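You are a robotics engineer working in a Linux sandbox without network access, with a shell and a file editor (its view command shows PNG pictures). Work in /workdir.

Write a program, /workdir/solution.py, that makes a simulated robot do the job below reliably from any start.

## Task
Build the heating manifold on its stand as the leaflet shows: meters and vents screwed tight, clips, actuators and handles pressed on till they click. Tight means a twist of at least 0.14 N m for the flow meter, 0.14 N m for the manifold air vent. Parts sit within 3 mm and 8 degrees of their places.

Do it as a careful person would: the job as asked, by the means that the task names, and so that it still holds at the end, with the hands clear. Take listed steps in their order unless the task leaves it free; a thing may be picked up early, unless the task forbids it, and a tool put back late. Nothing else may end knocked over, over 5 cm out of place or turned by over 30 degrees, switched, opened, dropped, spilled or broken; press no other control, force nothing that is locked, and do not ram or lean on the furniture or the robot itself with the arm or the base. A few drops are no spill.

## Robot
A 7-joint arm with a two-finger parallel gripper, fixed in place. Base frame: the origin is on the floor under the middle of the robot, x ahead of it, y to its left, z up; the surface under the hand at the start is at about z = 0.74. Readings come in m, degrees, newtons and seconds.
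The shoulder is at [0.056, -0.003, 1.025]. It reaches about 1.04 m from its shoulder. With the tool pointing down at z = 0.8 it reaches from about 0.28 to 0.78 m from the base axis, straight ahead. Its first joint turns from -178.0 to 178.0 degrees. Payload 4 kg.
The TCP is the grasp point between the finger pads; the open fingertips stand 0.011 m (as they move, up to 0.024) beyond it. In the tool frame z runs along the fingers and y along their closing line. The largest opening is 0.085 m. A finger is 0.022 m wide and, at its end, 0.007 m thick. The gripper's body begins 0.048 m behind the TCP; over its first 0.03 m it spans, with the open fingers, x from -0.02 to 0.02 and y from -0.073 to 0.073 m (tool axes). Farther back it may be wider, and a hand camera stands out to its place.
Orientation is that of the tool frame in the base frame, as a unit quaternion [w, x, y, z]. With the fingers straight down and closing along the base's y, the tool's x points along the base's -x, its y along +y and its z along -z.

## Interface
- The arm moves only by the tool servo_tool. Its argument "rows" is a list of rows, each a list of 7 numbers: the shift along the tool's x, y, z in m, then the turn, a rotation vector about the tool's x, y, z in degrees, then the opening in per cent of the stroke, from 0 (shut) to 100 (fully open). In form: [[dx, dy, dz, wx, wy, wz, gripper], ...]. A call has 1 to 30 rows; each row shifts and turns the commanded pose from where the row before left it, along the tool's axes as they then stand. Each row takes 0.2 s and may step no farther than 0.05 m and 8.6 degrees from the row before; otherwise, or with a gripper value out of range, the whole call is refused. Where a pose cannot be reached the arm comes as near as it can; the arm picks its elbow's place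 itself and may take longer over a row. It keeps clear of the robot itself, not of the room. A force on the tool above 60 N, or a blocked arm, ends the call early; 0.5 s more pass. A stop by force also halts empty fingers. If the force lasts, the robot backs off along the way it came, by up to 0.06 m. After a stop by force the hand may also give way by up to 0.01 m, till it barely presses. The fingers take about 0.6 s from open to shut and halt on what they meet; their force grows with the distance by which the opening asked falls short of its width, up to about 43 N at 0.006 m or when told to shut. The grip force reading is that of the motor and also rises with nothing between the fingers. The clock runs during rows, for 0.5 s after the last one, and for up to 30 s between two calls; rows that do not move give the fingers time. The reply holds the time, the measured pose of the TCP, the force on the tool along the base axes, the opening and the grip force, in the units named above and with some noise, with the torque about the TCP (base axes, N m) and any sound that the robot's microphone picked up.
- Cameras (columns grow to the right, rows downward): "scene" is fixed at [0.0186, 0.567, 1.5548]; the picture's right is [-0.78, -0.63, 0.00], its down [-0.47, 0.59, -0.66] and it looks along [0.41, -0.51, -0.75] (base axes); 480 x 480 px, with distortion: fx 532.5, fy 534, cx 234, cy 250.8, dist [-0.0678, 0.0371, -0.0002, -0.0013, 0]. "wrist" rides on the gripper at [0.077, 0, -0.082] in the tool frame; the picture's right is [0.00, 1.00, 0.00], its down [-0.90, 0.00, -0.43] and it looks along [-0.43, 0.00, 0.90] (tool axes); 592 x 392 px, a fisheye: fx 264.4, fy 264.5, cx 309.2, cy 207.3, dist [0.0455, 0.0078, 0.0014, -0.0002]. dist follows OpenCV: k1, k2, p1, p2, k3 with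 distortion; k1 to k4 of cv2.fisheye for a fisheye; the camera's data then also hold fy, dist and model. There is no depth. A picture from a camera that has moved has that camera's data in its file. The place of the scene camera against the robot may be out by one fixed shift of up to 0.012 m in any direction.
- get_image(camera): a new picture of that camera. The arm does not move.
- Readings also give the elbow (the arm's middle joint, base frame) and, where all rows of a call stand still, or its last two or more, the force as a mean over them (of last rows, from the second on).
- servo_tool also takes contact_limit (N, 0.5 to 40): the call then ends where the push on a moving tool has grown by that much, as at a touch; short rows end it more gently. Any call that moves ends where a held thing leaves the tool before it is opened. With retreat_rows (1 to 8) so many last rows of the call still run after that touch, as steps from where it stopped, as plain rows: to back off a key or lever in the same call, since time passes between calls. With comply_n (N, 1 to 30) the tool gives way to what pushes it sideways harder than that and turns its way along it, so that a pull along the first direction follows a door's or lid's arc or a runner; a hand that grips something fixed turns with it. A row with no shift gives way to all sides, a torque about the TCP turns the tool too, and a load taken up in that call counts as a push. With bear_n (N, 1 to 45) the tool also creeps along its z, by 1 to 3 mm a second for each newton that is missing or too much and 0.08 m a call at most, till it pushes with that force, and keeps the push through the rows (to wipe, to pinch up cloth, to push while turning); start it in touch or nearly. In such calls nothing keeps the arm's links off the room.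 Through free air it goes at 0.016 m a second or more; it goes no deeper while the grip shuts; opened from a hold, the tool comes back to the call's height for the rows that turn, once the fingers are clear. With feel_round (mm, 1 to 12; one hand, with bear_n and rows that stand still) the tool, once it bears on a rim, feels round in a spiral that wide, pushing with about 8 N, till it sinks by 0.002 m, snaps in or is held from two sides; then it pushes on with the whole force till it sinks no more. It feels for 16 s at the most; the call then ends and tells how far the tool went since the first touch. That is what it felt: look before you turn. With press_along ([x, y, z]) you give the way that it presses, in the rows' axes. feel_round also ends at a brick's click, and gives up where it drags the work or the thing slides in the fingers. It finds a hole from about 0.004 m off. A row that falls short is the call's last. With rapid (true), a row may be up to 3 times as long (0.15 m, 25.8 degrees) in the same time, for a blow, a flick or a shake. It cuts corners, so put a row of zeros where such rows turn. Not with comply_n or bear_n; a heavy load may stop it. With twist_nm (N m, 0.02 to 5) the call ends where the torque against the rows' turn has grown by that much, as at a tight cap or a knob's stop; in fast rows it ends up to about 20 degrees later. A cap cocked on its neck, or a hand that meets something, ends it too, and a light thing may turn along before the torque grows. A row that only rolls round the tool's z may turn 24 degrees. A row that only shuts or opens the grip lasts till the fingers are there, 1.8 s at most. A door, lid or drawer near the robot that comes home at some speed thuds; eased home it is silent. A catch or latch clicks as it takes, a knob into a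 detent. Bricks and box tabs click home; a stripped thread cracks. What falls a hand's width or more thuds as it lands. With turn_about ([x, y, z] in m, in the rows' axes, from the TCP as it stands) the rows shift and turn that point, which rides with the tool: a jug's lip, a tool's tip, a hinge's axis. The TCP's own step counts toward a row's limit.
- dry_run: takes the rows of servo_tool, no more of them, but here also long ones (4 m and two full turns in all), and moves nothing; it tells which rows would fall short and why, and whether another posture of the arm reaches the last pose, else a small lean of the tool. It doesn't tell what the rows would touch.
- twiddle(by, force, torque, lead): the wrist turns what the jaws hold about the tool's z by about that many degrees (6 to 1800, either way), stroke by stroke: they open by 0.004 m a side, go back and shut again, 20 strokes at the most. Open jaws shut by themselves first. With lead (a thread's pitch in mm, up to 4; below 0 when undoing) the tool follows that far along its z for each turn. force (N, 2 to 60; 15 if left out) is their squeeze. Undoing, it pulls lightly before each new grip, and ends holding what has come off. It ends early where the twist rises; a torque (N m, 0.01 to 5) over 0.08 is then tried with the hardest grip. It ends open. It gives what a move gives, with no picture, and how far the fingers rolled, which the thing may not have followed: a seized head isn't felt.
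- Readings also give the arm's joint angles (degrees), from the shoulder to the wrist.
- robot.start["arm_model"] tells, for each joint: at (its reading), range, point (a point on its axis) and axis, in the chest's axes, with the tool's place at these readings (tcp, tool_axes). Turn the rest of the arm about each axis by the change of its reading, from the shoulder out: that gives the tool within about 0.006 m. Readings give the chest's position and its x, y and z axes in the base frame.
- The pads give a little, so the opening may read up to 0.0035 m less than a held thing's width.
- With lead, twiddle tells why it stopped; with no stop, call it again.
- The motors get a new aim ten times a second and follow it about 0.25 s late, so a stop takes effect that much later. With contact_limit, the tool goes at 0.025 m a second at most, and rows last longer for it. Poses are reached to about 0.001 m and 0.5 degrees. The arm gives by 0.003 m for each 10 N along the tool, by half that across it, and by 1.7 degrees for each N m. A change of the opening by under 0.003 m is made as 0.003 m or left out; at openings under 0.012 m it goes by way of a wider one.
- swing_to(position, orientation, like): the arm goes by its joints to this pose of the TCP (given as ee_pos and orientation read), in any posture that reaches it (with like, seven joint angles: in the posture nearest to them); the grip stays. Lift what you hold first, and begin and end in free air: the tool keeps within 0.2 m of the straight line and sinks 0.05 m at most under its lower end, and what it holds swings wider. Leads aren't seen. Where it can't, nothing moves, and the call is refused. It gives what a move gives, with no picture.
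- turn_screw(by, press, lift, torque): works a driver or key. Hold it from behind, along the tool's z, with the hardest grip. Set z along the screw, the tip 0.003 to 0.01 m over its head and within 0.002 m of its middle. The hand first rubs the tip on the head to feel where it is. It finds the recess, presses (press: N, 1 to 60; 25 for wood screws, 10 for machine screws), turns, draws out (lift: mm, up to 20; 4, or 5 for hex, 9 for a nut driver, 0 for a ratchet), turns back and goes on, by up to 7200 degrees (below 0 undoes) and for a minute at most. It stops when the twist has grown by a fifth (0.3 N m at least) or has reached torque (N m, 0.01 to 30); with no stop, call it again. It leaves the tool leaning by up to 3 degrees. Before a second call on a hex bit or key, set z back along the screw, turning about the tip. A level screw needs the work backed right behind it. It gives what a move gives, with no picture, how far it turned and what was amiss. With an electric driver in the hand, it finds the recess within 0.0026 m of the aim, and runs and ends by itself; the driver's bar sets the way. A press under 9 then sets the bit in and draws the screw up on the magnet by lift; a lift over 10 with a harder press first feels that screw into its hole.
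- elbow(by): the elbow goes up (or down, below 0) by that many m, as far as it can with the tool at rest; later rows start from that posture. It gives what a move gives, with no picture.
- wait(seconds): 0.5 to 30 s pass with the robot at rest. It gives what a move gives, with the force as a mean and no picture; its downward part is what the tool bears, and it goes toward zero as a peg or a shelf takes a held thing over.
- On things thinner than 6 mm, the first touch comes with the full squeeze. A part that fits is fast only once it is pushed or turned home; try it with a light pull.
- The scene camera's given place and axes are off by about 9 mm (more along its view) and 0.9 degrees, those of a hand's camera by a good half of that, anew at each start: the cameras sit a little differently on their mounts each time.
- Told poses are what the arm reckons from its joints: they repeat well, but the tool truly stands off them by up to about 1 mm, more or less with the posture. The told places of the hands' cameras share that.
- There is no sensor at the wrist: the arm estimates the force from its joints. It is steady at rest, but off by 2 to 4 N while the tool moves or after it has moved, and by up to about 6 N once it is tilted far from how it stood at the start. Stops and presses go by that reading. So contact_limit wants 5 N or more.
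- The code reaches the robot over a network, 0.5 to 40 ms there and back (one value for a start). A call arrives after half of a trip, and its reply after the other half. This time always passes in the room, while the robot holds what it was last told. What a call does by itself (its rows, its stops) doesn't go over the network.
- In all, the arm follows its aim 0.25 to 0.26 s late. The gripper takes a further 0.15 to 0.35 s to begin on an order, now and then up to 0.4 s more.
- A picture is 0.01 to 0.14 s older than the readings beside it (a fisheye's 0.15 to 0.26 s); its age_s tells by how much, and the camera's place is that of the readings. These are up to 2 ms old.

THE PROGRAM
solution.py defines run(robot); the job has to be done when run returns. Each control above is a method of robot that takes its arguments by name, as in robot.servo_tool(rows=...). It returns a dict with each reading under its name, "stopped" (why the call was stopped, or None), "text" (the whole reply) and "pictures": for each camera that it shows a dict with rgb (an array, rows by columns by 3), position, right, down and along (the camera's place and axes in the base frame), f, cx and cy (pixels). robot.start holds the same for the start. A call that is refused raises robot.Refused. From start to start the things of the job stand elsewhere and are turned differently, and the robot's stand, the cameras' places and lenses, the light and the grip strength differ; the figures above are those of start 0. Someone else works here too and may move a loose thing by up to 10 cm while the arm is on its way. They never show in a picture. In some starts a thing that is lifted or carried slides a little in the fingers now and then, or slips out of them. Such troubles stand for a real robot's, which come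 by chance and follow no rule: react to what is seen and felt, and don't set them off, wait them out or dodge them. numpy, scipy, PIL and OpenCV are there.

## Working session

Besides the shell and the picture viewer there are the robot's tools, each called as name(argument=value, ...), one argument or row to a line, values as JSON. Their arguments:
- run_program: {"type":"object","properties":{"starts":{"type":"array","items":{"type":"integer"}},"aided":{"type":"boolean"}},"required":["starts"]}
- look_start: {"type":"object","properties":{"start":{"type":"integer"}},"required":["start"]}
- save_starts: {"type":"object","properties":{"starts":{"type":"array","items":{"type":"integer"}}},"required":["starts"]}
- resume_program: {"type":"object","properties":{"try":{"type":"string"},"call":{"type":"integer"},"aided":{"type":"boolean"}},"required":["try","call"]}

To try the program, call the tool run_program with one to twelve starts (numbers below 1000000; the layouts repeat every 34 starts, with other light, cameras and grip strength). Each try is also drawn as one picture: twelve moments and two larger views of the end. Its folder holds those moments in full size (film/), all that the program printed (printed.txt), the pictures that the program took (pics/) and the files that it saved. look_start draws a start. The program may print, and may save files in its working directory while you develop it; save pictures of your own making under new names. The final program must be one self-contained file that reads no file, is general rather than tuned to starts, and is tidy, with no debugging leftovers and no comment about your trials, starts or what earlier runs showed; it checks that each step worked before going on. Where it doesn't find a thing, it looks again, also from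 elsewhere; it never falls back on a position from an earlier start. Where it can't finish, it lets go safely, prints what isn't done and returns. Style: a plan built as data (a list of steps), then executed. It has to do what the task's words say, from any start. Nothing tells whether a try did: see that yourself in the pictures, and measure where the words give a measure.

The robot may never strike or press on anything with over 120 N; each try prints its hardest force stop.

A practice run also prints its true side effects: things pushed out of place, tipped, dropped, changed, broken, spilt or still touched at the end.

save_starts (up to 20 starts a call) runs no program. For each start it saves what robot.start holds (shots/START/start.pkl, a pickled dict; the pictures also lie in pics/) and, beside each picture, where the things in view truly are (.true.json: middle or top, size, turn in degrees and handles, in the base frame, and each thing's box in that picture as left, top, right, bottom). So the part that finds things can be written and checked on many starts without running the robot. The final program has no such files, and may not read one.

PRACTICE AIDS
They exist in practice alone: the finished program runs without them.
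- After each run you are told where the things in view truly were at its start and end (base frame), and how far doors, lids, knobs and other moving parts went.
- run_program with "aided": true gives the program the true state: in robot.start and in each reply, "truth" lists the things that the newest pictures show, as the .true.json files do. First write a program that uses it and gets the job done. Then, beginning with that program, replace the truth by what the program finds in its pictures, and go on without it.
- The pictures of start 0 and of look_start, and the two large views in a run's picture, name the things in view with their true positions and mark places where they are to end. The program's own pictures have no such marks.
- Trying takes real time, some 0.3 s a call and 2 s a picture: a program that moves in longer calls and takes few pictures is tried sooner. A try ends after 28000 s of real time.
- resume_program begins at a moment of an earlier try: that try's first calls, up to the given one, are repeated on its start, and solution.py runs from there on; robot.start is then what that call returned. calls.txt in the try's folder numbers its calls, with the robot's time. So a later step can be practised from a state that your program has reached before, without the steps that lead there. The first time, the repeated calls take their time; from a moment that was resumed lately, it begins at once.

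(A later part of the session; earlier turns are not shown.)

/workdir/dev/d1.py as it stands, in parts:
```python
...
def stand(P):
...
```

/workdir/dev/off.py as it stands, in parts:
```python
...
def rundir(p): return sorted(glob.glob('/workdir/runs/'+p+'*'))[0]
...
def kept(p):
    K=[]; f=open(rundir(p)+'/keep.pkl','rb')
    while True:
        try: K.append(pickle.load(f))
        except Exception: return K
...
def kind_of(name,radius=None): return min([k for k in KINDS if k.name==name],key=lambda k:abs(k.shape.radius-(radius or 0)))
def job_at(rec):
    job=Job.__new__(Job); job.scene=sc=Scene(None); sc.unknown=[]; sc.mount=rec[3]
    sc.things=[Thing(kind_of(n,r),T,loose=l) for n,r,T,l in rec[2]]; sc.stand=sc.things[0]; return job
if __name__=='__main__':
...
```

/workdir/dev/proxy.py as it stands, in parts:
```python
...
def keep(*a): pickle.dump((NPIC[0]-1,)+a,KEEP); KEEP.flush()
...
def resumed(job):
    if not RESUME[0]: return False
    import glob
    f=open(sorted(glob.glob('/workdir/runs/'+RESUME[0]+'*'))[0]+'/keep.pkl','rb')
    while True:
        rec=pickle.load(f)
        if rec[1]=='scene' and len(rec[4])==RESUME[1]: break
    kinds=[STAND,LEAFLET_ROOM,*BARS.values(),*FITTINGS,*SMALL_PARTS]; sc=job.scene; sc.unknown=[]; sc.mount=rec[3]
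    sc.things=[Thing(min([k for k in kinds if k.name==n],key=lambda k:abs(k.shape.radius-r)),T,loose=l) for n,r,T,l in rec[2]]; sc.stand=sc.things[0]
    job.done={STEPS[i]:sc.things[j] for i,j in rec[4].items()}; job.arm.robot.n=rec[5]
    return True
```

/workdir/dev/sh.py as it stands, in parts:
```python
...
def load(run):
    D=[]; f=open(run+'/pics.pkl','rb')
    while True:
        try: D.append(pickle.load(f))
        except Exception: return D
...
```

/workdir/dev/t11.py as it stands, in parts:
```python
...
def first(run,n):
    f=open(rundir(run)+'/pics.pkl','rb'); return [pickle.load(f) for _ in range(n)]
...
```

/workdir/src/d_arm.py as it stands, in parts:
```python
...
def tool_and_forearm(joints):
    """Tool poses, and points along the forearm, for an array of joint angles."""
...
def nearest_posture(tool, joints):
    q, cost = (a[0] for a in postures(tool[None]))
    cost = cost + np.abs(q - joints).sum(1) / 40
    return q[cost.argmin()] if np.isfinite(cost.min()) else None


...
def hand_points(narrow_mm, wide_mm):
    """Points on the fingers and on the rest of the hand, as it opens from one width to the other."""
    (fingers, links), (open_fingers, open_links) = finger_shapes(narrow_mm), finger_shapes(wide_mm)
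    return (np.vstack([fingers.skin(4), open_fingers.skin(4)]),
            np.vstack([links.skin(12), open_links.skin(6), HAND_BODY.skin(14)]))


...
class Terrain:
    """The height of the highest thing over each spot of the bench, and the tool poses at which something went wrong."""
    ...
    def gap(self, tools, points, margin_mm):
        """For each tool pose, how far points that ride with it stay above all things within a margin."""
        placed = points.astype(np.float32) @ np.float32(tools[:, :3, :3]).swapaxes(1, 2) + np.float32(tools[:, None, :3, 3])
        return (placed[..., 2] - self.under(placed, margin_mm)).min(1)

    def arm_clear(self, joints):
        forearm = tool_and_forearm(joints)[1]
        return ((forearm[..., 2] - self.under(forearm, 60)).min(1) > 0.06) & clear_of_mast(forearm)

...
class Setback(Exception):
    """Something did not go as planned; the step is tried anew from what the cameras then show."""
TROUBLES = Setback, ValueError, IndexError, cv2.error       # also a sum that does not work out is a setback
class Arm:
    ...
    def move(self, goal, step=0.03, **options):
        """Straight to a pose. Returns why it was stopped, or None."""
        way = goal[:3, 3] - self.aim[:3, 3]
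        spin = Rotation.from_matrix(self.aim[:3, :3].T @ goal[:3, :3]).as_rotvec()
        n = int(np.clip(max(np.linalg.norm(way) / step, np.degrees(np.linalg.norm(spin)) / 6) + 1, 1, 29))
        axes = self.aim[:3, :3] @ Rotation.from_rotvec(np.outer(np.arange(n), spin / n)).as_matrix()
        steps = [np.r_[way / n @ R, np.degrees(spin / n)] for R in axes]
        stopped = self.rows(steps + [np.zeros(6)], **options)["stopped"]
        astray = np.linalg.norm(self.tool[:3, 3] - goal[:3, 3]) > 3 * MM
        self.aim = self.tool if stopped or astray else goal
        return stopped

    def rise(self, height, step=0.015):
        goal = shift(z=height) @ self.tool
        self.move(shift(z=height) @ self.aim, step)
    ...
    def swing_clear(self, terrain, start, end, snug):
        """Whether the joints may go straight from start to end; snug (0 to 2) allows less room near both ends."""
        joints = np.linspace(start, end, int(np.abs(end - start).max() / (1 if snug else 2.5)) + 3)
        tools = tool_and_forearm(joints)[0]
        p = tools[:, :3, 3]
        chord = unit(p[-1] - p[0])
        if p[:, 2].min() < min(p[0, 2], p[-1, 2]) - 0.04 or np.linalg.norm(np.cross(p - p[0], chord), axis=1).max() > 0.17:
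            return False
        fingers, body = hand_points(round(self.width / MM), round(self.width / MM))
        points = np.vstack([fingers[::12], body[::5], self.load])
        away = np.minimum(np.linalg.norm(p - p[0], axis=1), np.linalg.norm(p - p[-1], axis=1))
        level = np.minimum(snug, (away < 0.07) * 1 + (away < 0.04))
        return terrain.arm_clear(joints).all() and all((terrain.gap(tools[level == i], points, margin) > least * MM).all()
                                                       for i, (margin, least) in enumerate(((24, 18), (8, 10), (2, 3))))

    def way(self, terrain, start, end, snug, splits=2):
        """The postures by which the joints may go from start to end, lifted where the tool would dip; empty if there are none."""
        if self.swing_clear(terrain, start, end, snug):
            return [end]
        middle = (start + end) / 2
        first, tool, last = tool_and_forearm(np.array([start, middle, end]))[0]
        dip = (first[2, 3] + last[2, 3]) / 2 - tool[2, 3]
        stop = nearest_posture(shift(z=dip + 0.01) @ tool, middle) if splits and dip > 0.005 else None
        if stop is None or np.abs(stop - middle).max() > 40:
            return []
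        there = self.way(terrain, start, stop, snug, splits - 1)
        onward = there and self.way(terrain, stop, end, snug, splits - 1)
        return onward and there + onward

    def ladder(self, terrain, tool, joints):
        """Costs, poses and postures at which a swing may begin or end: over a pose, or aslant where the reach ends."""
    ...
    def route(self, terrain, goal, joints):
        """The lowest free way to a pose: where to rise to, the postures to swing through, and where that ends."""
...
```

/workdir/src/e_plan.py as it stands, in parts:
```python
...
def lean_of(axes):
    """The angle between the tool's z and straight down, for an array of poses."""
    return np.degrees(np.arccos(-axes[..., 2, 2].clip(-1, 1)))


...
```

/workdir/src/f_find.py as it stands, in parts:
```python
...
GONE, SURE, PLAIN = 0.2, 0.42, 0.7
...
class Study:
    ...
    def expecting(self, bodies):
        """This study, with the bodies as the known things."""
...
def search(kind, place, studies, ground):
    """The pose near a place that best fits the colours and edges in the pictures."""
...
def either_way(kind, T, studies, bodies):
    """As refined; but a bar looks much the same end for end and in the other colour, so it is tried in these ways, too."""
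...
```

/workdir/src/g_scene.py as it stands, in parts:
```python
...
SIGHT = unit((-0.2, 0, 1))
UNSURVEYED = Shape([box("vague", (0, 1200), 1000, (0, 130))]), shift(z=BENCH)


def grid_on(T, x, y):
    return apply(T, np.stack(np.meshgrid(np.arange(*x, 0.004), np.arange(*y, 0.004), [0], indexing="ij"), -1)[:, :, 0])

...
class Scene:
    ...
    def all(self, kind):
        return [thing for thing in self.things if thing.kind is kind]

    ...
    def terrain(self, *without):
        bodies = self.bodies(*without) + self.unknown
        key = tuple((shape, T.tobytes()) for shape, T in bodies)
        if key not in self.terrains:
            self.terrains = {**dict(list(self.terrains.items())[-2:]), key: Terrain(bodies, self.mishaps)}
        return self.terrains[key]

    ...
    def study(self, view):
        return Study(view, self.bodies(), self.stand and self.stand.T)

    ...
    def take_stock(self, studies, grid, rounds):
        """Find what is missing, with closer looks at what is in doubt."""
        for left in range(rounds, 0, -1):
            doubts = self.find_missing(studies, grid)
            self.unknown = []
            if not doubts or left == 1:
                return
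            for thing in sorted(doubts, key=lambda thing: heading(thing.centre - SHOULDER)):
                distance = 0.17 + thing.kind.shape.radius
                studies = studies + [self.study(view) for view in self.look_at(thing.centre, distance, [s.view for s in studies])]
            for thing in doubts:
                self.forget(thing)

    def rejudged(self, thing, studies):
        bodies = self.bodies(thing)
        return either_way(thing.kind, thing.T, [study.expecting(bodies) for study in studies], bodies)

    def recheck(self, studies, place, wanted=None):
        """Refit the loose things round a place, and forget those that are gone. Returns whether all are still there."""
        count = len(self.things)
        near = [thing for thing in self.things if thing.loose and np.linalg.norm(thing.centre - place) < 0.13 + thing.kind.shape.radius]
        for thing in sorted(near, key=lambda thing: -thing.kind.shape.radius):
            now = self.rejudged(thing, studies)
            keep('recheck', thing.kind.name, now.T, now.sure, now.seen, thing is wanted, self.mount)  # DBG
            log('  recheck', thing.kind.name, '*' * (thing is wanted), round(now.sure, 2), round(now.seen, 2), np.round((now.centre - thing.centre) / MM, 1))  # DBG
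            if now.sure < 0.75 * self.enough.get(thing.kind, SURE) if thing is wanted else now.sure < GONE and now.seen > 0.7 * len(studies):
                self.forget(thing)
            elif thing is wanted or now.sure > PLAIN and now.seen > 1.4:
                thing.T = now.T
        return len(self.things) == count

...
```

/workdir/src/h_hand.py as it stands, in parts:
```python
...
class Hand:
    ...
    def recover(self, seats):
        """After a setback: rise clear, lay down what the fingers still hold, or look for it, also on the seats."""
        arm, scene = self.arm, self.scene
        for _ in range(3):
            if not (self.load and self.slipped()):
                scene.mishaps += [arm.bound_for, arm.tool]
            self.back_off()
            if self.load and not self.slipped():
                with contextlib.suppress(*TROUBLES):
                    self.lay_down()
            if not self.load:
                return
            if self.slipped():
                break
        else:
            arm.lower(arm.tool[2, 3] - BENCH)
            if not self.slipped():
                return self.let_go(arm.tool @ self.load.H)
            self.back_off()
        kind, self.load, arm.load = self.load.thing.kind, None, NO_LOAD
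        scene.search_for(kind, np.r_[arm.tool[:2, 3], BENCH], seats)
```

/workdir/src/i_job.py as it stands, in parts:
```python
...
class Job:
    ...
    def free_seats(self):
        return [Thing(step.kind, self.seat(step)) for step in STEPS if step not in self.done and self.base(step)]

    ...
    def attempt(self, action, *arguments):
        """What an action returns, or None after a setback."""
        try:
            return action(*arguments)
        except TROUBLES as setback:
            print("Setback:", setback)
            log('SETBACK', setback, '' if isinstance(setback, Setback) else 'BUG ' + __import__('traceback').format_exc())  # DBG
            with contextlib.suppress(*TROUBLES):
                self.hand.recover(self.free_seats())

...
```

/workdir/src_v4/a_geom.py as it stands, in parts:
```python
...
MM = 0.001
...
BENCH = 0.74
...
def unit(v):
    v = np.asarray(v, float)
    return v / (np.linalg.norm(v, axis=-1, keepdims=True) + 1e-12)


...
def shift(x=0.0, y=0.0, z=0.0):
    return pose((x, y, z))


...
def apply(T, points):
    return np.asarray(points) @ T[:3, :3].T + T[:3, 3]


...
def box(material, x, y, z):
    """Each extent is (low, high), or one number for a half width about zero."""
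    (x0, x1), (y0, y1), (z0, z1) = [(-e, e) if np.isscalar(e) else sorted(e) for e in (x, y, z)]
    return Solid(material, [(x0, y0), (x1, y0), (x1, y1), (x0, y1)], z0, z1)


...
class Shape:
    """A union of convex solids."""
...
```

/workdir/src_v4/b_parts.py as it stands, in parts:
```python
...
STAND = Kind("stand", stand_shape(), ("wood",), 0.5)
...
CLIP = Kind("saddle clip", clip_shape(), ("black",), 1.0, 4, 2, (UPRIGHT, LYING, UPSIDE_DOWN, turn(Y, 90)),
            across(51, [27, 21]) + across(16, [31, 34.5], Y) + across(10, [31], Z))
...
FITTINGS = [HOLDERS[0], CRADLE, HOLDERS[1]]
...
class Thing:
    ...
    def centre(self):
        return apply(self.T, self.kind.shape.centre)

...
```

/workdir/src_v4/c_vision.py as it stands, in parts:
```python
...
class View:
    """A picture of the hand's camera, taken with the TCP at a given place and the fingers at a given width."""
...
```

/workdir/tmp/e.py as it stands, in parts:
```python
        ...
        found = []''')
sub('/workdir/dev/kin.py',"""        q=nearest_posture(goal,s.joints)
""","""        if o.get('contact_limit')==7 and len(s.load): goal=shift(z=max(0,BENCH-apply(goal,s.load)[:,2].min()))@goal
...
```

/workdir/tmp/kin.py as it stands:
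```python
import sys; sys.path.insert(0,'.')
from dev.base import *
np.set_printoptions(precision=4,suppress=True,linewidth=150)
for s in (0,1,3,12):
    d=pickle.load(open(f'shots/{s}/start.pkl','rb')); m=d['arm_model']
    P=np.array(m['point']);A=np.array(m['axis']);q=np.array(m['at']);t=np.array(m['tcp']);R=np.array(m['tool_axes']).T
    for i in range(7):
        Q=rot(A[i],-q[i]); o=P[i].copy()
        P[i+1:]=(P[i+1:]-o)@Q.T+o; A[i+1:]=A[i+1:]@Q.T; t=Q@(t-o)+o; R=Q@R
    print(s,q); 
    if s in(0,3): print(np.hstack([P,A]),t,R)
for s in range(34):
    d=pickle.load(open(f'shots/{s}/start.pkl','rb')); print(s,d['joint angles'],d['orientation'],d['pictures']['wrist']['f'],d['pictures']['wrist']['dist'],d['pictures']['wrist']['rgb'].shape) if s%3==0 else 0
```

```bash
cd /workdir && cat dev/sh.py dev/lib.py | head -50; cat > dev/t19.py <<'EOF'
"""errors of wanted things at recheck against truth"""
from dev.off import *
import collections
NAMES={'saddle clip':'saddle clip','flow meter':'flow meter','lock ring':'red lock ring','air vent':'manifold air vent','actuator':'valve actuator','red handle':'red butterfly handle','blue handle':'blue butterfly handle','flow bar':'flow bar','return bar':'return bar'}
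rows=[]
for r in sorted(sum((glob.glob('/workdir/runs/%s*'%p) for p in sys.argv[1:]),[])):
    D=[d.get('truth') for d in load(r)]
    for k in kept(r.split('/')[-1]):
        if k[1]=='recheck' and k[6] and D[k[0]]:
            kind=kind_of(k[2]); c=apply(k[3],kind.shape.centre); tr=D[k[0]]
            if isinstance(tr,dict): tr=sum(tr.values(),[])
            ms=[np.array(t.get('middle') or t.get('top')) for t in tr if t['name']==NAMES[k[2]]]
            if ms:
                e=min(ms,key=lambda m:np.linalg.norm(m-c))-c
                rows.append((k[2],k[4],np.linalg.norm(e[:2])/MM,r.split('/')[-1],k[0]))
for name in sorted({r[0] for r in rows}):
    R=[r for r in rows if r[0]==name and r[2]<30]
    print(name,len(R),'err',np.round(np.percentile([r[2] for r in R],[50,90,100]),1),'sure',np.round(np.percentile([r[1] for r in R],[0,10,50]),2))
    if 'bar' not in name:
        for r in sorted(R,key=lambda r:r[1]):
            if r[2]>3 or r[1]<0.5: print('   ',round(r[1],2),round(r[2],1),r[3],r[4])
EOF
./py -m dev.t19 038 039
```

```text
import pickle,sys,glob
sys.path.insert(0,'/workdir')
from dev.tools import sheet
def load(run):
    D=[]; f=open(run+'/pics.pkl','rb')
    while True:
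        try: D.append(pickle.load(f))
        except Exception: return D
if __name__=='__main__':
    a=sys.argv[1:]; run=sorted(glob.glob('/workdir/runs/*'))[-1]
    if a and '_' in a[0]: run=sorted(glob.glob('/workdir/runs/'+a.pop(0)+'*'))[0]
    full=a and a[0]=='f' and a.pop(0)
    D=load(run); k=[int(x) for x in a] or range(len(D))
    sheet([D[i]['pic']['rgb'] if full else D[i]['pic']['rgb'][60:380,130:490] for i in k],3 if full else 4,labels=['%d %s'%(i,D[i]['tag'][5:]) for i in k],scale=0.9 if full else 1)
import sys,pickle,glob,time,json; sys.path.insert(0,'/workdir')
def log(*a): print(*a)
RESUME=("",-1)
def keep(*a): pass
for f in sorted(glob.glob('/workdir/src/*.py')): exec(compile(open(f).read(),f,'exec'))
from dev.tools import sheet
np.set_printoptions(precision=2,suppress=True,linewidth=170)Traceback (most recent call last):
  File "<frozen runpy>", line 203, in _run_module_as_main
  File "<frozen runpy>", line 88, in _run_code
  File "/workdir/dev/t19.py", line 14, in <module>
    e=min(ms,key=lambda m:np.linalg.norm(m-c))-c
      ~~~^^^^^^^^^^^^^^^^^^^^^^^^^^^^^^^^^^^^^
  File "/workdir/dev/t19.py", line 14, in <lambda>
    e=min(ms,key=lambda m:np.linalg.norm(m-c))-c
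                                         ~^~
TypeError: unsupported operand type(s) for -: 'NoneType' and 'float'
```

```bash
cd /workdir && ./py -c "
from dev.off import *
D=load(rundir('039_start37')); print(D[68]['truth'][:2])"
```

```text
[{'name': 'flow bar', 'centre': [0.57, -0.043, 0.857], 'size': [0.305, 0.04, 0.073], 'yaw': -90.0, 'tilt': 0, 'foot_top_z': [0.821, 0.894]}, {'name': 'return bar', 'centre': [0.481, -0.043, 0.802], 'size': [0.305, 0.04, 0.073], 'yaw': -90.0, 'tilt': 0, 'foot_top_z': [0.766, 0.839]}]
```

```bash
cd /workdir && sed -i "s/t.get('middle') or t.get('top')/t['centre']/" dev/t19.py && ./py -m dev.t19 038 039
```

```text
actuator 57 err [0.8 1.4 2. ] sure [0.5  0.77 1.16]
air vent 23 err [ 1.   2.3 13.5] sure [0.   0.82 1.02]
    0.0 13.5 038_start4 184
    0.0 11.6 039_start48 167
flow bar 19 err [0.6 2.  2.4] sure [0.45 1.01 1.43]
flow meter 84 err [ 0.9  1.2 13.3] sure [0.   0.84 1.31]
    0.0 13.3 038_start6 165
    0.08 9.7 039_start42 28
lock ring 56 err [0.7 1.4 1.9] sure [1.   1.23 1.42]
red handle 1 err [1. 1. 1.] sure [1.31 1.31 1.31]
return bar 26 err [0.8 1.4 2.1] sure [0.57 0.82 1.87]
saddle clip 88 err [ 0.7  1.5 15.9] sure [0.   0.57 1.16]
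    0.0 15.9 038_start6 79
    0.05 7.6 038_start6 85
    0.33 7.1 039_start37 68
    0.39 1.4 038_start32 63
    0.44 0.6 039_start52 58
    0.45 0.2 039_start52 46
    0.49 1.0 039_start42 63
    0.49 0.0 038_start30 37
```

```bash
cd /workdir && cat > tmp/ed1.py <<'EOF'
import sys; sys.path.insert(0,'/workdir')
from dev.ed import *
sub('g_scene','''    def rejudged(self, thing, studies):
        bodies = self.bodies(thing)
        return either_way(thing.kind, thing.T, [study.expecting(bodies) for study in studies], bodies)
''','''    def rejudged(self, thing, studies, afresh=False):
        """The thing as the studies show it. With afresh, a pose that they leave in doubt is also searched for anew."""
        bodies = self.bodies(thing)
        studies = [study.expecting(bodies) for study in studies]
        now = either_way(thing.kind, thing.T, studies, bodies)
        if afresh and GONE < now.sure < PLAIN and thing.on_bench:
            ground = Terrain([other.body for other in self.things if other.kind in (STAND, *FITTINGS)])
            T = search(thing.kind, np.r_[thing.centre[:2], BENCH], studies, ground)
            return max(now, either_way(thing.kind, T, studies, bodies), key=lambda found: found.sure - 0.1 * (found is not now))
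        return now
''')
sub('g_scene','''            now = self.rejudged(thing, studies)
            keep(''','''            now = self.rejudged(thing, studies, thing is wanted)
            keep(''')
sub('d_arm','''        self.aim = self.tool if stopped or astray else goal
        return stopped
''','''        self.aim = self.tool if stopped or astray else goal
        if "left the tool" in (stopped or ""):
            raise Setback(stopped)
        return stopped
''')
EOF
./py tmp/ed1.py && cat > dev/t20.py <<'EOF'
from dev.off import *
for run,pic in (('039_start37',68),('038_start32',63),('039_start52',58),('039_start52',46),('039_start42',63),('038_start30',37)):
    K=kept(run); D=load(rundir(run)); S=[k for k in K if k[1]=='scene']; rec=([k for k in S if k[0]<pic] or S[:1])[-1]; sc=job_at(rec).scene
    k=[k for k in K if k[1]=='recheck' and k[0]==pic and k[6]][0]; sc.mount=k[7]
    t=min(sc.all(CLIP),key=lambda t:np.linalg.norm(t.T[:3,3]-k[3][:3,3])); t.T=k[3]
    st=[sc.study(View(D[i]['pic'],D[i]['p'],D[i]['w'],sc.mount)) for i in (pic-1,pic)]
    tr=min((np.array(x['centre']) for x in D[pic]['truth'] if x['name']=='saddle clip'),key=lambda c:np.linalg.norm(c-t.centre))
    for a in (False,True):
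        n=sc.rejudged(t,st,a); print(run,pic,a,round(n.sure,2),np.round((n.centre-tr)/MM,1),np.round(n.T[:3,2],2))
EOF
./py -m dev.t20; ./py dev/sh.py 039_start37 67 68 69 70
```

```text
039_start37 68 False 0.33 [ 5.6 -4.3 -0. ] [ 0.71 -0.71  0.  ]
039_start37 68 True 0.98 [0.3 1.  0. ] [ 0.71 -0.71  0.  ]
038_start32 63 False 0.39 [-1.1 -0.9 -0. ] [ 0.99 -0.16  0.  ]
038_start32 63 True 0.39 [-1.1 -0.9 -0. ] [ 0.99 -0.16  0.  ]
039_start52 58 False 0.44 [-0.5 -0.3  0. ] [0.54 0.84 0.  ]
039_start52 58 True 0.44 [-0.5 -0.3  0. ] [0.54 0.84 0.  ]
039_start52 46 False 0.46 [0.  0.2 0. ] [ 0.97 -0.25  0.  ]
039_start52 46 True 0.46 [0.  0.2 0. ] [ 0.97 -0.25  0.  ]
039_start42 63 False 0.49 [-1.  -0.1  0. ] [ 0.97 -0.24  0.  ]
039_start42 63 True 0.49 [-1.  -0.1  0. ] [ 0.97 -0.24  0.  ]
038_start30 37 False 0.49 [ 0. -0. -0.] [-0.6 -0.8  0. ]
038_start30 37 True 0.49 [ 0. -0. -0.] [-0.6 -0.8  0. ]
```

```bash
cd /workdir && for f in runs/03[289]*/log.txt; do grep -h "left the tool" $f | grep -v SETBACK | awk '{print $2,$3}' ; done | sort | uniq -c; for f in runs/03[289]*/log.txt; do grep -h "left the tool" $f | grep -v SETBACK | sed 's/.* w //' | cut -c1-40; done | awk '{print $1,$2}' | tr '\n' ';'; grep -h -A12 "SETBACK no free" runs/03[89]*/log.txt | grep -v -e PIC -e inhand | cut -c1-150 | head -40
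```

```text
      1 servo order<move<lower
      7 servo order<move<rise
      5 servo order<move<travel
      4 swing swing<swing<travel
     13 swing swing<travel<carry
0.0384 0.1;0.0 37.6;0.0393 0.0;0.0 16.9;0.034 3.0;0.0024 2.8;0.0192 2.9;0.0 28.4;0.0045 2.7;0.0 34.6;0.0101 0.0;0.0367 0.1;0.0464 0.0;0.0116 0.1;0.0252 0.1;0.0476 0.1;0.0479 0.0;0.0104 0.1;0.0 36.3;0.0 37.3;0.0369 0.0;0.0464 0.1;0.0216 0.1;0.0472 0.1;0.0467 0.0;0.0116 0.0;0.0476 0.1;0.0247 0.0;0.0252 0.1;0.0112 0.0;SETBACK no free way for the arm 
1516 swing swing<travel<look_at 2821.4 [ 584.6 -317.5  849.1] F [-3.0, 0.8, -0.7] q [-22, 56, 2, 55, 16, 76, -101] w 0.0 37.9
1519 swing swing<travel<look_at 2825.1 [ 552.9 -378.2  873.1] F [0.6, 1.1, 1.6] q [-46, 51, 1, 62, -20, 69, -96] w 0.0 37.8
  recheck actuator * 1.09 1.91 [ 0.1  0.4 -0. ]
  recheck actuator  0.72 0.99 [-0.1  0.1 -0. ]
MOVE actuator False cost 2.8 lean 34 55 w 0.04 [ 544. -373.  760.] [ 524. -290.  740.]
1522 swing swing<travel<reach_round 2834.1 [ 486.1 -409.8  857.4] F [-2.9, -0.3, 0.1] q [-35, 45, 0, 78, 20, 54, -9] w 0.0 38.4
1523 swing swing<travel<reach_round 2838.9 [ 544.5 -374.7  821.4] F [-3.1, -0.4, -1.0] q [-24, 45, 0, 97, 63, 31, 73] w 0.0 37.9
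1524 servo order<hold<jaws 2840.4 [ 544.4 -374.6  821.2] F [-3.2, -0.3, -0.9] w 0.0524 0.0
  hover actuator 1.25 0.99 [ 0.3 -0.8  0. ] 0.1
--
SETBACK no free way for the arm 
REFUSED swing_to swing<swing<travel it found no way there; nothing moved [-44.0, 38.1, -34.3, 69.4, -137.4, -43.0, 145.3] [0.7074, -0.3514, 1.0598] {'
534 swing swing<swing<swing 852.6 [ 729.4 -483.3 1048.6] F [-6.3, -0.6, -3.2] q [-50, 44, -27, 72, -116, -17, 97] w 0.0512 17.0
REFUSED swing_to swing<swing<swing it found no way there; nothing moved [-49.6, 44.2, -27.0, 71.6, -116.4, -16.7, 97.0] [0.7294, -0.4833, 1.0486] {'po
REFUSED swing_to swing<travel<carry it found no way there; nothing moved [-49.6, 44.2, -27.0, 71.6, -116.5, -16.7, 97.1] [0.7295, -0.4832, 1.049] {'po
REFUSED swing_to swing<swing<travel it found no way there; nothing moved [-49.6, 44.2, -27.0, 71.6, -116.5, -16.7, 97.1] [0.7295, -0.4832, 1.049] {'po
537 swing swing<swing<swing 855.8 [ 674.9 -519.3  993.7] F [-6.5, -3.1, -3.4] q [-55, 44, -19, 80, -119, 0, 74] w 0.0512 17.7
538 swing swing<swing<swing 858.5 [ 601.9 -520.8  934.2] F [-4.6, -2.7, -2.7] q [-60, 44, -11, 90, -100, 16, 30] w 0.0512 17.7
539 swing swing<swing<travel 860.3 [ 589.5 -516.9  925.6] F [-5.2, -2.5, -2.1] q [-60, 44, -10, 90, -92, 17, 18] w 0.0476 0.1 heard: thud stopped: the
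--
SETBACK no free way for the arm 
1038 swing swing<travel<look_at 1679.9 [676.1 322.9 840.7] F [-3.2, -0.9, 0.0] q [36, 62, 3, 45, 16, 71, -100] w 0.0 37.2
1041 swing swing<travel<look_at 1683.4 [717.9 271.2 865. ] F [-1.6, -0.2, 0.9] q [15, 63, -1, 38, -17, 75, -101] w 0.0 36.9
  recheck holder  0.63 2.41 [-0.2 -0.  -0. ]
  recheck flow meter * 1.29 2.05 [-0.1  0.1 -0. ]
  recheck flow meter  1.15 2.07 [-0. -0. -0.]
MOVE flow meter True cost 4.2 lean 46 50 w 0.014400000000000001 [718. 267. 751.] [571. -99. 878.]
SETBACK no free way for the arm 
1044 swing swing<travel<look_at 1688.6 [676.1 323.3 841.1] F [-2.3, -1.7, -0.8] q [36, 62, 2, 44, 17, 72, -100] w 0.0 36.4
1047 swing swing<travel<look_at 1692.2 [718.3 271.6 864.6] F [0.1, -1.2, 0.1] q [15, 62, 0, 38, -18, 75, -101] w 0.0 36.5
  recheck holder  0.65 2.41 [-0.2 -0.1 -0. ]
  recheck flow meter * 1.31 2.05 [ 0.  -0.1  0. ]
  recheck flow meter  1.05 2.07 [-0.  0. -0.]
1050 swing swing<travel<look_at 1707.4 [676.4 323.3 838.4] F [-2.6, -1.9, -0.4] q [36, 62, 2, 44, 17, 71, -100] w 0.0 37.2
1053 swing swing<travel<look_at 1711.0 [717.4 272.2 862.5] F [0.0, -1.1, 0.9] q [15, 62, 0, 40, -18, 74, -101] w 0.0 36.9
  recheck holder  0.63 2.39 [-0.3 -0.2 -0. ]
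--
SETBACK no free way for the arm 
1103 servo order<move<lower 1864.9 [  4.9 565.3 767.5] F [0.2, 1.0, 1.7] w 0.0139 19.1 stopped in row 25: TOUCH
```

```bash
cd /workdir && cat > tmp/ed1.py <<'EOF'
import sys; sys.path.insert(0,'/workdir')
from dev.ed import *
sub('i_job','''            with contextlib.suppress(*TROUBLES):
                self.hand.recover(self.free_seats())''','''        for _ in range(3):
            with contextlib.suppress(*TROUBLES):
                return self.hand.recover(self.free_seats())''')
EOF
./py tmp/ed1.py; cat dev/kin.py | head -60; cat > dev/t21.py <<'EOF'
from dev.off import *
def cases():
    for r in sorted(glob.glob('/workdir/runs/03[89]*')+glob.glob('/workdir/runs/04*')):
        if not glob.glob(r+'/keep.pkl'): continue
        for k in kept(r.split('/')[-1]):
            if k[1]=='noway':
                te=Terrain([]); te.heights=np.float32(k[2]); arm=Arm.__new__(Arm); arm.tool,arm.joints,arm.width,arm.load=k[3:7]
                yield r.split('/')[-1],k[0],te,arm,k[7],k[8]
if __name__=='__main__':
    for r,n,te,arm,goal,q in cases():
        a,b=arm.ladder(te,arm.tool,arm.joints),arm.ladder(te,goal,q)
        print(r,n,np.round(arm.tool[:3,3]/MM),np.round(arm.joints),'->',np.round(goal[:3,3]/MM),np.round(q),len(arm.load),'rungs',len(a),round(max(x[1][2,3] for x in a),3),len(b),round(max(x[1][2,3] for x in b),3),'lean',int(lean_of(arm.tool)),int(lean_of(goal)))
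EOF
./py -m dev.t21
```

```text
"""kinematic dry run of the whole job on random layouts: kin.py seed0 seed1"""
from dev.off import *
import dev.lib as L, collections
STAT=collections.defaultdict(list); NOTE=[]
L.log=lambda *a: NOTE.append(' '.join(map(str,a))) if a[0] in('SETBACK','ASIDE','PUSH') else STAT['moves'].append(1) if a[0]=='MOVE' else None
L.print=lambda *a:None; L.resumed=lambda j:False
class FakeArm(Arm):
    def __init__(s):
        s.heard='';s.load=NO_LOAD; s.joints=np.array([0,12,0,85,0,83,0.]); s.tool=s.aim=s.bound_for=tool_and_forearm(s.joints[None])[0][0]; s.width=s.opening=0; s.force=0; s.squeeze=20; s.robot=type('R',(),dict(n=0,twiddle=None))
    def hold(s,n=2,**o):
        if 'bear_n' in o: s.heard='snap'
    def order(s,c,**k): return dict(stopped='torque asked')
    def jaws(s,o): s.opening=s.width=o
    def move(s,goal,step=0,**o):
        if o.get('contact_limit')==7 and len(s.load): goal=shift(z=max(0,BENCH-apply(goal,s.load)[:,2].min()))@goal
        q=nearest_posture(goal,s.joints)
        if q is None: NOTE.append('unreachable move'); return
        s.joints=q; s.tool=s.aim=goal
    def swing(s,goal,q,splits=2):
        STAT['deg'].append(abs(q-s.joints).max())
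        if len(s.load): STAT['high'].append(goal[2,3]-BENCH)
        s.joints=q; s.tool=s.aim=goal
def pick(s,thing,grasp):
    s.reach_round(thing,grasp); s.arm.width=grasp.width; s.load=type('Ld',(),dict(thing=thing,width=grasp.width,H=inverse(grasp.G),follow=lambda s,v:None))()
    s.arm.load=apply(s.load.H,thing.kind.shape.skin(10)); s.scene.forget(thing); s.arm.rise(0.055)
lt=Hand.lower_to
Hand.pick=pick; Hand.lower_to=lambda s,T,h,b: lt(s,T,h,0)
Scene.view=lambda s:type('V',(),dict(tool=s.arm.tool,eye=(s.arm.tool@CAMERA)[:3,3])); Scene.study=lambda s,v:None; Scene.rejudged=lambda s,t,st:t; Scene.take_stock=lambda *a:None; Scene.survey=lambda s:None
Scene.refitted=lambda s,b,v,l:b.T; Scene.measure_manifold=lambda s:None; Scene.search_bench=lambda s:None
def sf(s,kind,place,seats): raise Setback('lost')
Scene.search_for=sf
STANDS=[v[0] if v[0][:3,1]@(v[0][:3,3]-SHOULDER)>0 else v[0]@turn(Z,180) for v in pickle.load(open('/workdir/tmp/stands.pkl','rb')).values()]
FIX=[(HOLDERS[0],(-260,71)),(HOLDERS[1],(-374,-59)),(CRADLE,(190,-190)),(CRADLE,(-190,-190))]
def layout(seed,gap=4):
    rng=np.random.default_rng(seed); S=STANDS[seed%len(STANDS)]
    job=Job.__new__(Job); job.arm=FakeArm(); job.scene=sc=Scene(job.arm); job.hand=Hand(job.arm,sc); job.done={}; sc.unknown=[]
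    sc.stand=Thing(STAND,S,loose=False); sc.things=[sc.stand,Thing(LEAFLET_ROOM,S@at(10,205),loose=False)]+[Thing(k,S@at(*p)) for k,p in FIX]
    sc.things+=[Thing(BARS['red'],S@at(-190,-190,46.5)),Thing(BARS['blue'],S@at(190,-190,46.5))]
    if np.linalg.norm((sc.things[-1].centre-SHOULDER)[:2])<0.3: sc.things[-1].T=S@at(250,0,40)@turn(Z,90)
    for k in SMALL_PARTS:
        for _ in range(k.count):
            te=sc.terrain()
            while True:
                p=apply(S,(rng.uniform(-.53,.53),rng.uniform(-.26,.15),0)); r=np.linalg.norm((p-SHOULDER)[:2])
                T=k.resting(k.rests[0] if k in(RING,METER,VENT) else LYING,p,rng.uniform(0,360))
                if 0.3<r<0.9 and te.under(apply(T,k.shape.skin(4)),gap).max()<BENCH+1e-4: break
            sc.things.append(Thing(k,T))
    return job
if __name__=='__main__':
    for seed in range(int(sys.argv[1]),int(sys.argv[2])):
        job=layout(seed); STAT.clear(); NOTE.clear(); t=time.time()
        try: job.build()
        except Setback as e: NOTE.append('GAVE UP '+str(e))
        c=collections.Counter(n.split('[')[0] for n in NOTE)
        print(seed,'done',len(job.done),'moves',len(STAT['moves']),'deg',int(sum(STAT['deg'])),'high',np.round(np.percentile(STAT['high'],[50,90,100]),2),'%ds'%(time.time()-t),dict(c),flush=True)
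038_start32 215 [ 584. -294.  830.] [-14.  65.   2.  47.  28.  88. -82.] -> [ 541. -362.  817.] [-19.  47.   0. 104. -93. -38.  43.] 0 rungs 6 1.03 8 1.097 lean 35 44
038_start6 89 [ 707. -352. 1060.] [ -44.   38.  -34.   69. -137.  -43.  145.] -> [ 459. -412.  808.] [-26.  71.  -0.  48.  39.  93.  46.] 86 rungs 6 1.26 7 1.048 lean 39 50
038_start6 157 [717. 272. 865.] [  15.   62.   -1.   39.  -17.   74. -101.] -> [697. 246. 816.] [ 10.  50.   0.  99.  68. -26. -41.] 0 rungs 8 1.025 8 1.096 lean 17 46
038_start6 159 [718. 271. 865.] [  15.   63.   -1.   38.  -17.   75. -101.] -> [697. 246. 816.] [ 10.  50.   0.  99.  68. -26. -41.] 0 rungs 8 1.025 8 1.096 lean 17 46
039_start46 153 [  4. 564. 862.] [100.  33.   2. 122. -15. -18.   8.] -> [449. 424. 959.] [ 22.  45.  -0.  80. -57.  76. -56.] 80 rungs 1 0.862 8 1.239 lean 42 55
039_start46 154 [  4. 564. 862.] [100.  33.   2. 122. -15. -18.   8.] -> [ 14. 568. 803.] [ 82.  44.  -0. 117.  59. -29. -25.] 80 rungs 1 0.862 8 1.083 lean 42 41
039_start46 155 [  4. 564. 862.] [100.  33.   2. 122. -15. -18.   8.] -> [ -4. 613. 803.] [ 77.  63.  -0.  63. -43.  72. 124.] 80 rungs 1 0.862 8 1.083 lean 42 41
039_start46 156 [  4. 564. 862.] [100.  33.   2. 122. -15. -18.   8.] -> [ -7. 603. 803.] [ 77.  51.   0.  93. -67.  44. 127.] 80 rungs 1 0.862 8 1.083 lean 42 41
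```

```bash
cd /workdir && cat > dev/t22.py <<'EOF'
from dev.t21 import *
def why(arm,te,start,end,snug=1):
    joints = np.linspace(start, end, int(np.abs(end - start).max() / 2) + 3)
    tools = tool_and_forearm(joints)[0]; p = tools[:, :3, 3]; chord = unit(p[-1] - p[0])
    f,b=hand_points(round(arm.width/MM),round(arm.width/MM)); pts=np.vstack([f[::12],b[::5],arm.load])
    return 'sink %d dev %d arm %s gap24 %d gap8 %d'%((min(p[0,2],p[-1,2])-p[:,2].min())/MM,np.linalg.norm(np.cross(p - p[0], chord), axis=1).max()/MM,te.arm_clear(joints).all(),te.gap(tools,pts,24).min()/MM,te.gap(tools,pts,8).min()/MM)
for r,n,te,arm,goal,q in cases():
    if n in (159,155,156): continue
    a,b=arm.ladder(te,arm.tool,arm.joints),arm.ladder(te,goal,q)
    ta,tb=max(a,key=lambda x:x[1][2,3])[2],max(b,key=lambda x:x[1][2,3])[2]
    print(r,n,np.round(ta),np.round(tb),why(arm,te,ta,tb))
    for post in ((25, 0, 95, 0, 60), (12, 0, 85, 0, 83)):
        s=np.array([(ta[0]+tb[0])/2,*post,(ta[6]+tb[6])/2]); print('    ',why(arm,te,ta,s),'|',why(arm,te,s,tb))
EOF
./py -m dev.t22
```

```text
038_start32 215 [-11.  60.  16.  23.  20. 112. -63.] [ -19.   23.   -0.   85. -133.  -56.   98.] sink 40 dev 385 arm True gap24 14 gap8 30
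     sink 0 dev 21 arm True gap24 0 gap8 14 | sink 0 dev 277 arm True gap24 -19 gap8 -14
     sink 0 dev 18 arm True gap24 136 gap8 148 | sink 0 dev 335 arm True gap24 130 gap8 134
038_start6 89 [ -35.   40.  -36.   26. -144.  -80.  165.] [-22.  59.  17.  32.  32. 113.  70.] sink 65 dev 235 arm True gap24 15 gap8 28
     sink 0 dev 171 arm True gap24 28 gap8 37 | sink 0 dev 34 arm True gap24 64 gap8 65
     sink 0 dev 242 arm True gap24 184 gap8 192 | sink 0 dev 6 arm True gap24 211 gap8 239
038_start6 157 [ 13.  31.  -0.  72. -18.  74. -98.] [  10.   26.    0.   82.  138.  -39. -120.] sink 7 dev 220 arm True gap24 148 gap8 176
     sink 0 dev 6 arm True gap24 75 gap8 118 | sink 0 dev 201 arm True gap24 17 gap8 20
     sink 0 dev 2 arm True gap24 197 gap8 246 | sink 1 dev 278 arm True gap24 163 gap8 172
039_start46 153 [100.  33.   2. 122. -15. -18.   8.] [ 22.  35.  -0.  46. -56. 102. -93.] sink 0 dev 145 arm False gap24 34 gap8 50
     sink 3 dev 43 arm False gap24 -6 gap8 7 | sink 0 dev 46 arm True gap24 60 gap8 76
     sink 0 dev 54 arm False gap24 85 gap8 95 | sink 0 dev 45 arm True gap24 194 gap8 221
039_start46 154 [100.  33.   2. 122. -15. -18.   8.] [  82.   14.   -0.   98.  139.  -40. -116.] sink 0 dev 109 arm False gap24 91 gap8 95
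     sink 3 dev 18 arm False gap24 69 gap8 81 | sink 0 dev 186 arm False gap24 127 gap8 144
     sink 0 dev 27 arm False gap24 91 gap8 95 | sink 0 dev 267 arm False gap24 228 gap8 242
```

```bash
cd /workdir && cat > tmp/ed1.py <<'EOF'
import sys; sys.path.insert(0,'/workdir')
from dev.ed import *
sub('d_arm','''        return terrain.arm_clear(joints).all() and all((terrain.gap(tools[level == i], points, margin) > least * MM).all()
                                                       for i, (margin, least) in enumerate(((24, 18), (8, 10), (2, 3))))''',
'''        return terrain.arm_clear(joints)[level < 2].all() and all((terrain.gap(tools[level == i], points, margin) > least * MM).all()
                                                                  for i, (margin, least) in enumerate(((24, 18), (8, 10), (2, 3))))''')
sub('d_arm','''        first, tool, last = tool_and_forearm(np.array([start, middle, end]))[0]
        dip = (first[2, 3] + last[2, 3]) / 2 - tool[2, 3]
        stop = nearest_posture(shift(z=dip + 0.01) @ tool, middle) if splits and dip > 0.005 else None
        if stop is None or np.abs(stop - middle).max() > 40:
            return []
''','''        first, tool, last = tool_and_forearm(np.array([start, middle, end]))[0]
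        bulge = (tool - (first + last) / 2)[:3, 3]
        if snug and splits and bulge[2] > -0.005 and np.linalg.norm(bulge) > 0.15:
            stop = middle
        else:
            stop = nearest_posture(shift(z=0.01 - bulge[2]) @ tool, middle) if splits and bulge[2] < -0.005 else None
        if stop is None or np.abs(stop - middle).max() > 40:
            return []
''')
EOF
./py tmp/ed1.py; cat > dev/t23.py <<'EOF'
from dev.t21 import *
for r,n,te,arm,goal,q in cases():
    t=time.time()
    try: up,way,down=arm.route(te,goal,q); print(r,n,np.round((up-arm.tool)[:3,3]/MM),[np.int32(w).tolist() for w in way],np.round((down-goal)[:3,3]/MM),np.round(tool_and_forearm(np.array(way))[0][:,:3,3]/MM).tolist(),round(time.time()-t,1))
    except Setback as e: print(r,n,e,round(time.time()-t,1))
EOF
./py -m dev.t23
```

```text
038_start32 215 [  0.   0. 160.] [[-15, 50, 0, 29, -6, 85, -34], [-16, 42, 0, 62, -46, 29, 7], [-18, 27, 0, 94, -124, -47, 85]] [  0.   0. 200.] [[754.0, -152.0, 1041.0], [877.0, -125.0, 1071.0], [541.0, -362.0, 1017.0]] 0.6
038_start6 89 [0. 0. 0.] [[-34, 49, -17, 55, -48, 31, 101], [-27, 54, 0, 22, -10, 95, 78], [-25, 60, 0, 42, 41, 106, 57]] [  0.   0. 160.] [[881.0, -239.0, 1091.0], [696.0, -266.0, 1039.0], [459.0, -412.0, 968.0]] 0.3
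038_start6 157 [-111.  -46.  120.] [[11, 37, 0, 81, 42, 23, -88], [10, 37, 0, 95, 102, -25, -78]] [  0.   0. 120.] [[797.0, 71.0, 992.0], [697.0, 246.0, 936.0]] 0.6
038_start6 159 [-111.  -46.  120.] [[11, 37, 0, 81, 41, 23, -88], [10, 37, 0, 95, 102, -24, -78]] [  0.   0. 120.] [[798.0, 70.0, 991.0], [697.0, 246.0, 936.0]] 0.6
039_start46 153 [0. 0. 0.] [[60, 27, 0, 91, -24, 45, -41], [40, 32, 0, 80, -38, 67, -56], [21, 39, 0, 75, -54, 82, -64]] [ 0.  0. 80.] [[259.0, 532.0, 961.0], [350.0, 486.0, 1010.0], [449.0, 424.0, 1039.0]] 0.8
039_start46 154 [0. 0. 0.] [[81, 43, 0, 117, 58, -29, -24]] [0. 0. 0.] [[14.0, 568.0, 803.0]] 0.6
039_start46 155 [0. 0. 0.] [[87, 40, 0, 90, -21, 35, 56], [76, 62, 0, 62, -43, 71, 123]] [0. 0. 0.] [[17.0, 594.0, 843.0], [-4.0, 613.0, 803.0]] 0.6
039_start46 156 [0. 0. 0.] [[88, 34, 0, 105, -22, 21, 47], [77, 51, 0, 92, -66, 43, 126]] [0. 0. 0.] [[36.0, 547.0, 843.0], [-7.0, 603.0, 803.0]] 0.6
```

```bash
cd /workdir && cat > tmp/ed1.py <<'EOF'
import sys; sys.path.insert(0,'/workdir')
from dev.ed import *
sub('d_arm','if snug and splits and bulge[2] > -0.005','if snug == 2 and splits and bulge[2] > -0.005')
sub('d_arm','''        """The postures by which the joints may go from start to end, lifted where the tool would dip; empty if there are none."""''',
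'''        """The postures by which the joints may go from start to end, or none; split where the tool would dip or swing wide."""''')
sub('g_scene','''shift(z=BENCH)


def grid_on''','''shift(z=BENCH)
BEYOND_BENCH = Shape([box("vague", 750, (390, 500), (0, 900))] + [box("vague", (x, 1.1 * x), (-200, 500), (0, 900)) for x in (-700, 700)])


def grid_on''')
sub('g_scene','''            self.unknown = []
''','''            self.unknown = [(BEYOND_BENCH, self.stand.T)]
''')
sub('/workdir/dev/off.py',"sc.stand=sc.things[0]; return job","sc.stand=sc.things[0]; sc.unknown=[(BEYOND_BENCH,sc.stand.T)]; return job")
sub('/workdir/dev/proxy.py',"sc.stand=sc.things[0]\n","sc.stand=sc.things[0]; sc.unknown=[(BEYOND_BENCH,sc.stand.T)]\n")
sub('/workdir/dev/kin.py',"Scene.rejudged=lambda s,t,st:t","Scene.rejudged=lambda s,t,st,a=0:t")
EOF
./py tmp/ed1.py; ./py -m dev.t23 | cut -c1-200; (./py -m dev.real $(seq 0 16) > tmp/r1.txt 2>&1 &) ; (./py -m dev.real $(seq 17 33) > tmp/r2.txt 2>&1 &); sleep 5; python3 - <<'EOF'
from PIL import Image
S=Image.new('RGB',(320*4,320*3))
import glob
for i,n in enumerate((1,2,5,9,12,15,19,21,26,29,30,32)):
    f=glob.glob('/workdir/shots/%d/pics/*scene.png'%n)[0]; S.paste(Image.open(f).convert('RGB').resize((320,320)),(i%4*320,i//4*320))
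S.save('/workdir/tmp/m.png')
EOF
```

```text
038_start32 215 [  0.   0. 160.] [[-15, 50, 0, 29, -6, 85, -34], [-16, 42, 0, 62, -46, 29, 7], [-18, 27, 0, 94, -124, -47, 85]] [  0.   0. 200.] [[754.0, -152.0, 1041.0], [877.0, -125.0, 1071.0], [541
038_start6 89 [0. 0. 0.] [[-34, 49, -17, 55, -48, 31, 101], [-27, 54, 0, 22, -10, 95, 78], [-25, 60, 0, 42, 41, 106, 57]] [  0.   0. 160.] [[881.0, -239.0, 1091.0], [696.0, -266.0, 1039.0], [459.0, -4
038_start6 157 [-74. -31.  80.] [[12, 39, 0, 76, 47, 22, -94], [10, 33, 0, 93, 113, -26, -91]] [  0.   0. 160.] [[833.0, 79.0, 1016.0], [697.0, 246.0, 976.0]] 0.6
038_start6 159 [-111.  -46.  120.] [[11, 37, 0, 81, 41, 23, -88], [10, 37, 0, 95, 102, -24, -78]] [  0.   0. 120.] [[798.0, 70.0, 991.0], [697.0, 246.0, 936.0]] 0.6
039_start46 153 [0. 0. 0.] [[60, 27, 0, 91, -24, 45, -41], [40, 32, 0, 80, -38, 67, -56], [21, 39, 0, 75, -54, 82, -64]] [ 0.  0. 80.] [[259.0, 532.0, 961.0], [350.0, 486.0, 1010.0], [449.0, 424.0, 10
039_start46 154 [0. 0. 0.] [[81, 43, 0, 117, 58, -29, -24]] [0. 0. 0.] [[14.0, 568.0, 803.0]] 0.4
039_start46 155 [0. 0. 0.] [[87, 40, 0, 90, -21, 35, 56], [76, 62, 0, 62, -43, 71, 123]] [0. 0. 0.] [[17.0, 594.0, 843.0], [-4.0, 613.0, 803.0]] 0.4
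039_start46 156 [0. 0. 0.] [[88, 34, 0, 105, -22, 21, 47], [77, 51, 0, 92, -66, 43, 126]] [0. 0. 0.] [[36.0, 547.0, 843.0], [-7.0, 603.0, 803.0]] 0.4
```

View /workdir/tmp/m.png

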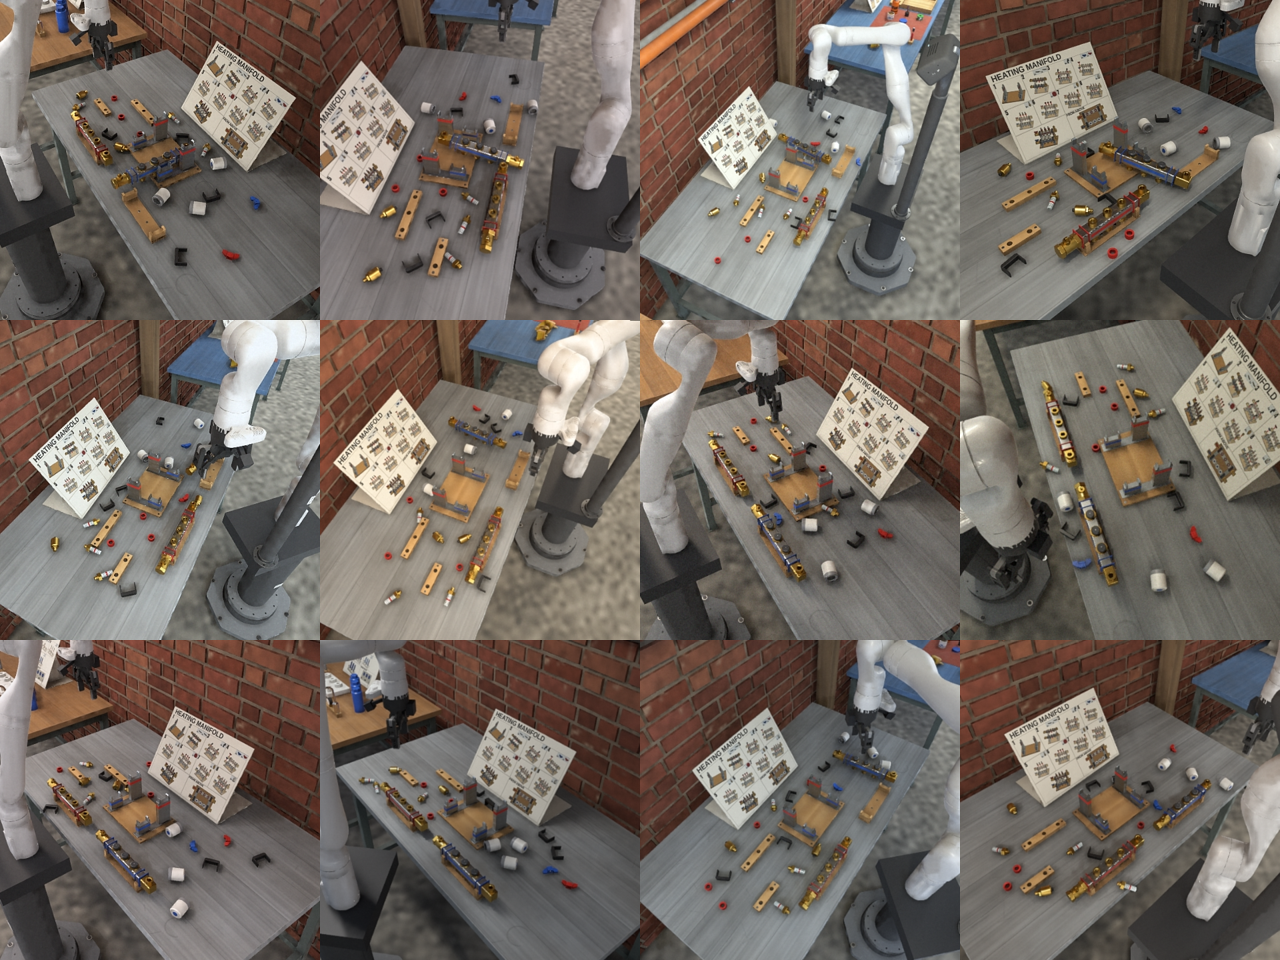

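```bash
cd /workdir && sleep 560; cat tmp/r1.txt tmp/r2.txt | cut -c1-200
```

```text
0 [] done 19 moves 34 deg 9512 53s {'ASIDE actuator ': 1}
1 [] done 19 moves 34 deg 9548 42s {}
2 [] done 19 moves 32 deg 9636 32s {'ASIDE lock ring ': 1}
3 [] done 19 moves 34 deg 9370 39s {}
4 [] done 19 moves 35 deg 9583 39s {}
5 [] done 19 moves 35 deg 9659 46s {}
6 [] done 19 moves 32 deg 10100 37s {'PUSH saddle clip ': 1}
7 [] done 19 moves 35 deg 9378 39s {}
8 [] done 19 moves 34 deg 10198 38s {'ASIDE flow meter ': 1, 'ASIDE lock ring ': 1, 'ASIDE saddle clip ': 1}
9 [] done 19 moves 34 deg 10137 32s {}
10 [] done 19 moves 36 deg 10835 46s {'PUSH blue handle ': 1, 'ASIDE lock ring ': 1, 'ASIDE saddle clip ': 1, 'ASIDE blue handle ': 1}
11 [] done 19 moves 37 deg 11264 52s {'ASIDE actuator ': 1, 'ASIDE flow meter ': 1}
12 [] done 19 moves 40 deg 11326 59s {'ASIDE actuator ': 1, 'ASIDE lock ring ': 1}
13 [] done 19 moves 34 deg 9932 48s {'ASIDE lock ring ': 1, 'ASIDE saddle clip ': 1}
17 [] done 19 moves 37 deg 10562 70s {'PUSH blue handle ': 1, 'ASIDE blue handle ': 1}
18 [] done 19 moves 35 deg 9861 39s {'ASIDE actuator ': 1}
19 [] done 19 moves 33 deg 9971 34s {'ASIDE actuator ': 1, 'ASIDE air vent ': 1, 'ASIDE flow meter ': 1}
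20 [] done 19 moves 33 deg 10110 38s {'ASIDE flow meter ': 1, 'ASIDE lock ring ': 1}
21 [] done 19 moves 34 deg 10549 39s {'ASIDE saddle clip ': 1, 'PUSH blue handle ': 1}
22 [] done 19 moves 33 deg 9226 34s {}
23 [] done 19 moves 36 deg 10624 45s {'ASIDE flow meter ': 1, 'ASIDE saddle clip ': 1}
24 [] done 19 moves 34 deg 10424 41s {'ASIDE actuator ': 1, 'ASIDE flow meter ': 2}
25 [] done 19 moves 35 deg 9146 33s {}
26 [] done 19 moves 34 deg 9846 34s {'ASIDE air vent ': 1, 'ASIDE flow meter ': 1}
27 [] done 19 moves 38 deg 11933 53s {'ASIDE actuator ': 1, 'ASIDE blue handle ': 1, 'PUSH red handle ': 1, 'ASIDE red handle ': 1}
28 [] done 19 moves 36 deg 11332 48s {'ASIDE air vent ': 1, 'ASIDE saddle clip ': 1, 'ASIDE flow meter ': 1}
29 [] done 19 moves 29 deg 10353 38s {'ASIDE actuator ': 1, 'ASIDE lock ring ': 1, 'ASIDE saddle clip ': 2}
30 [] done 19 moves 34 deg 9442 48s {'ASIDE red handle ': 1, 'ASIDE saddle clip ': 1}
```

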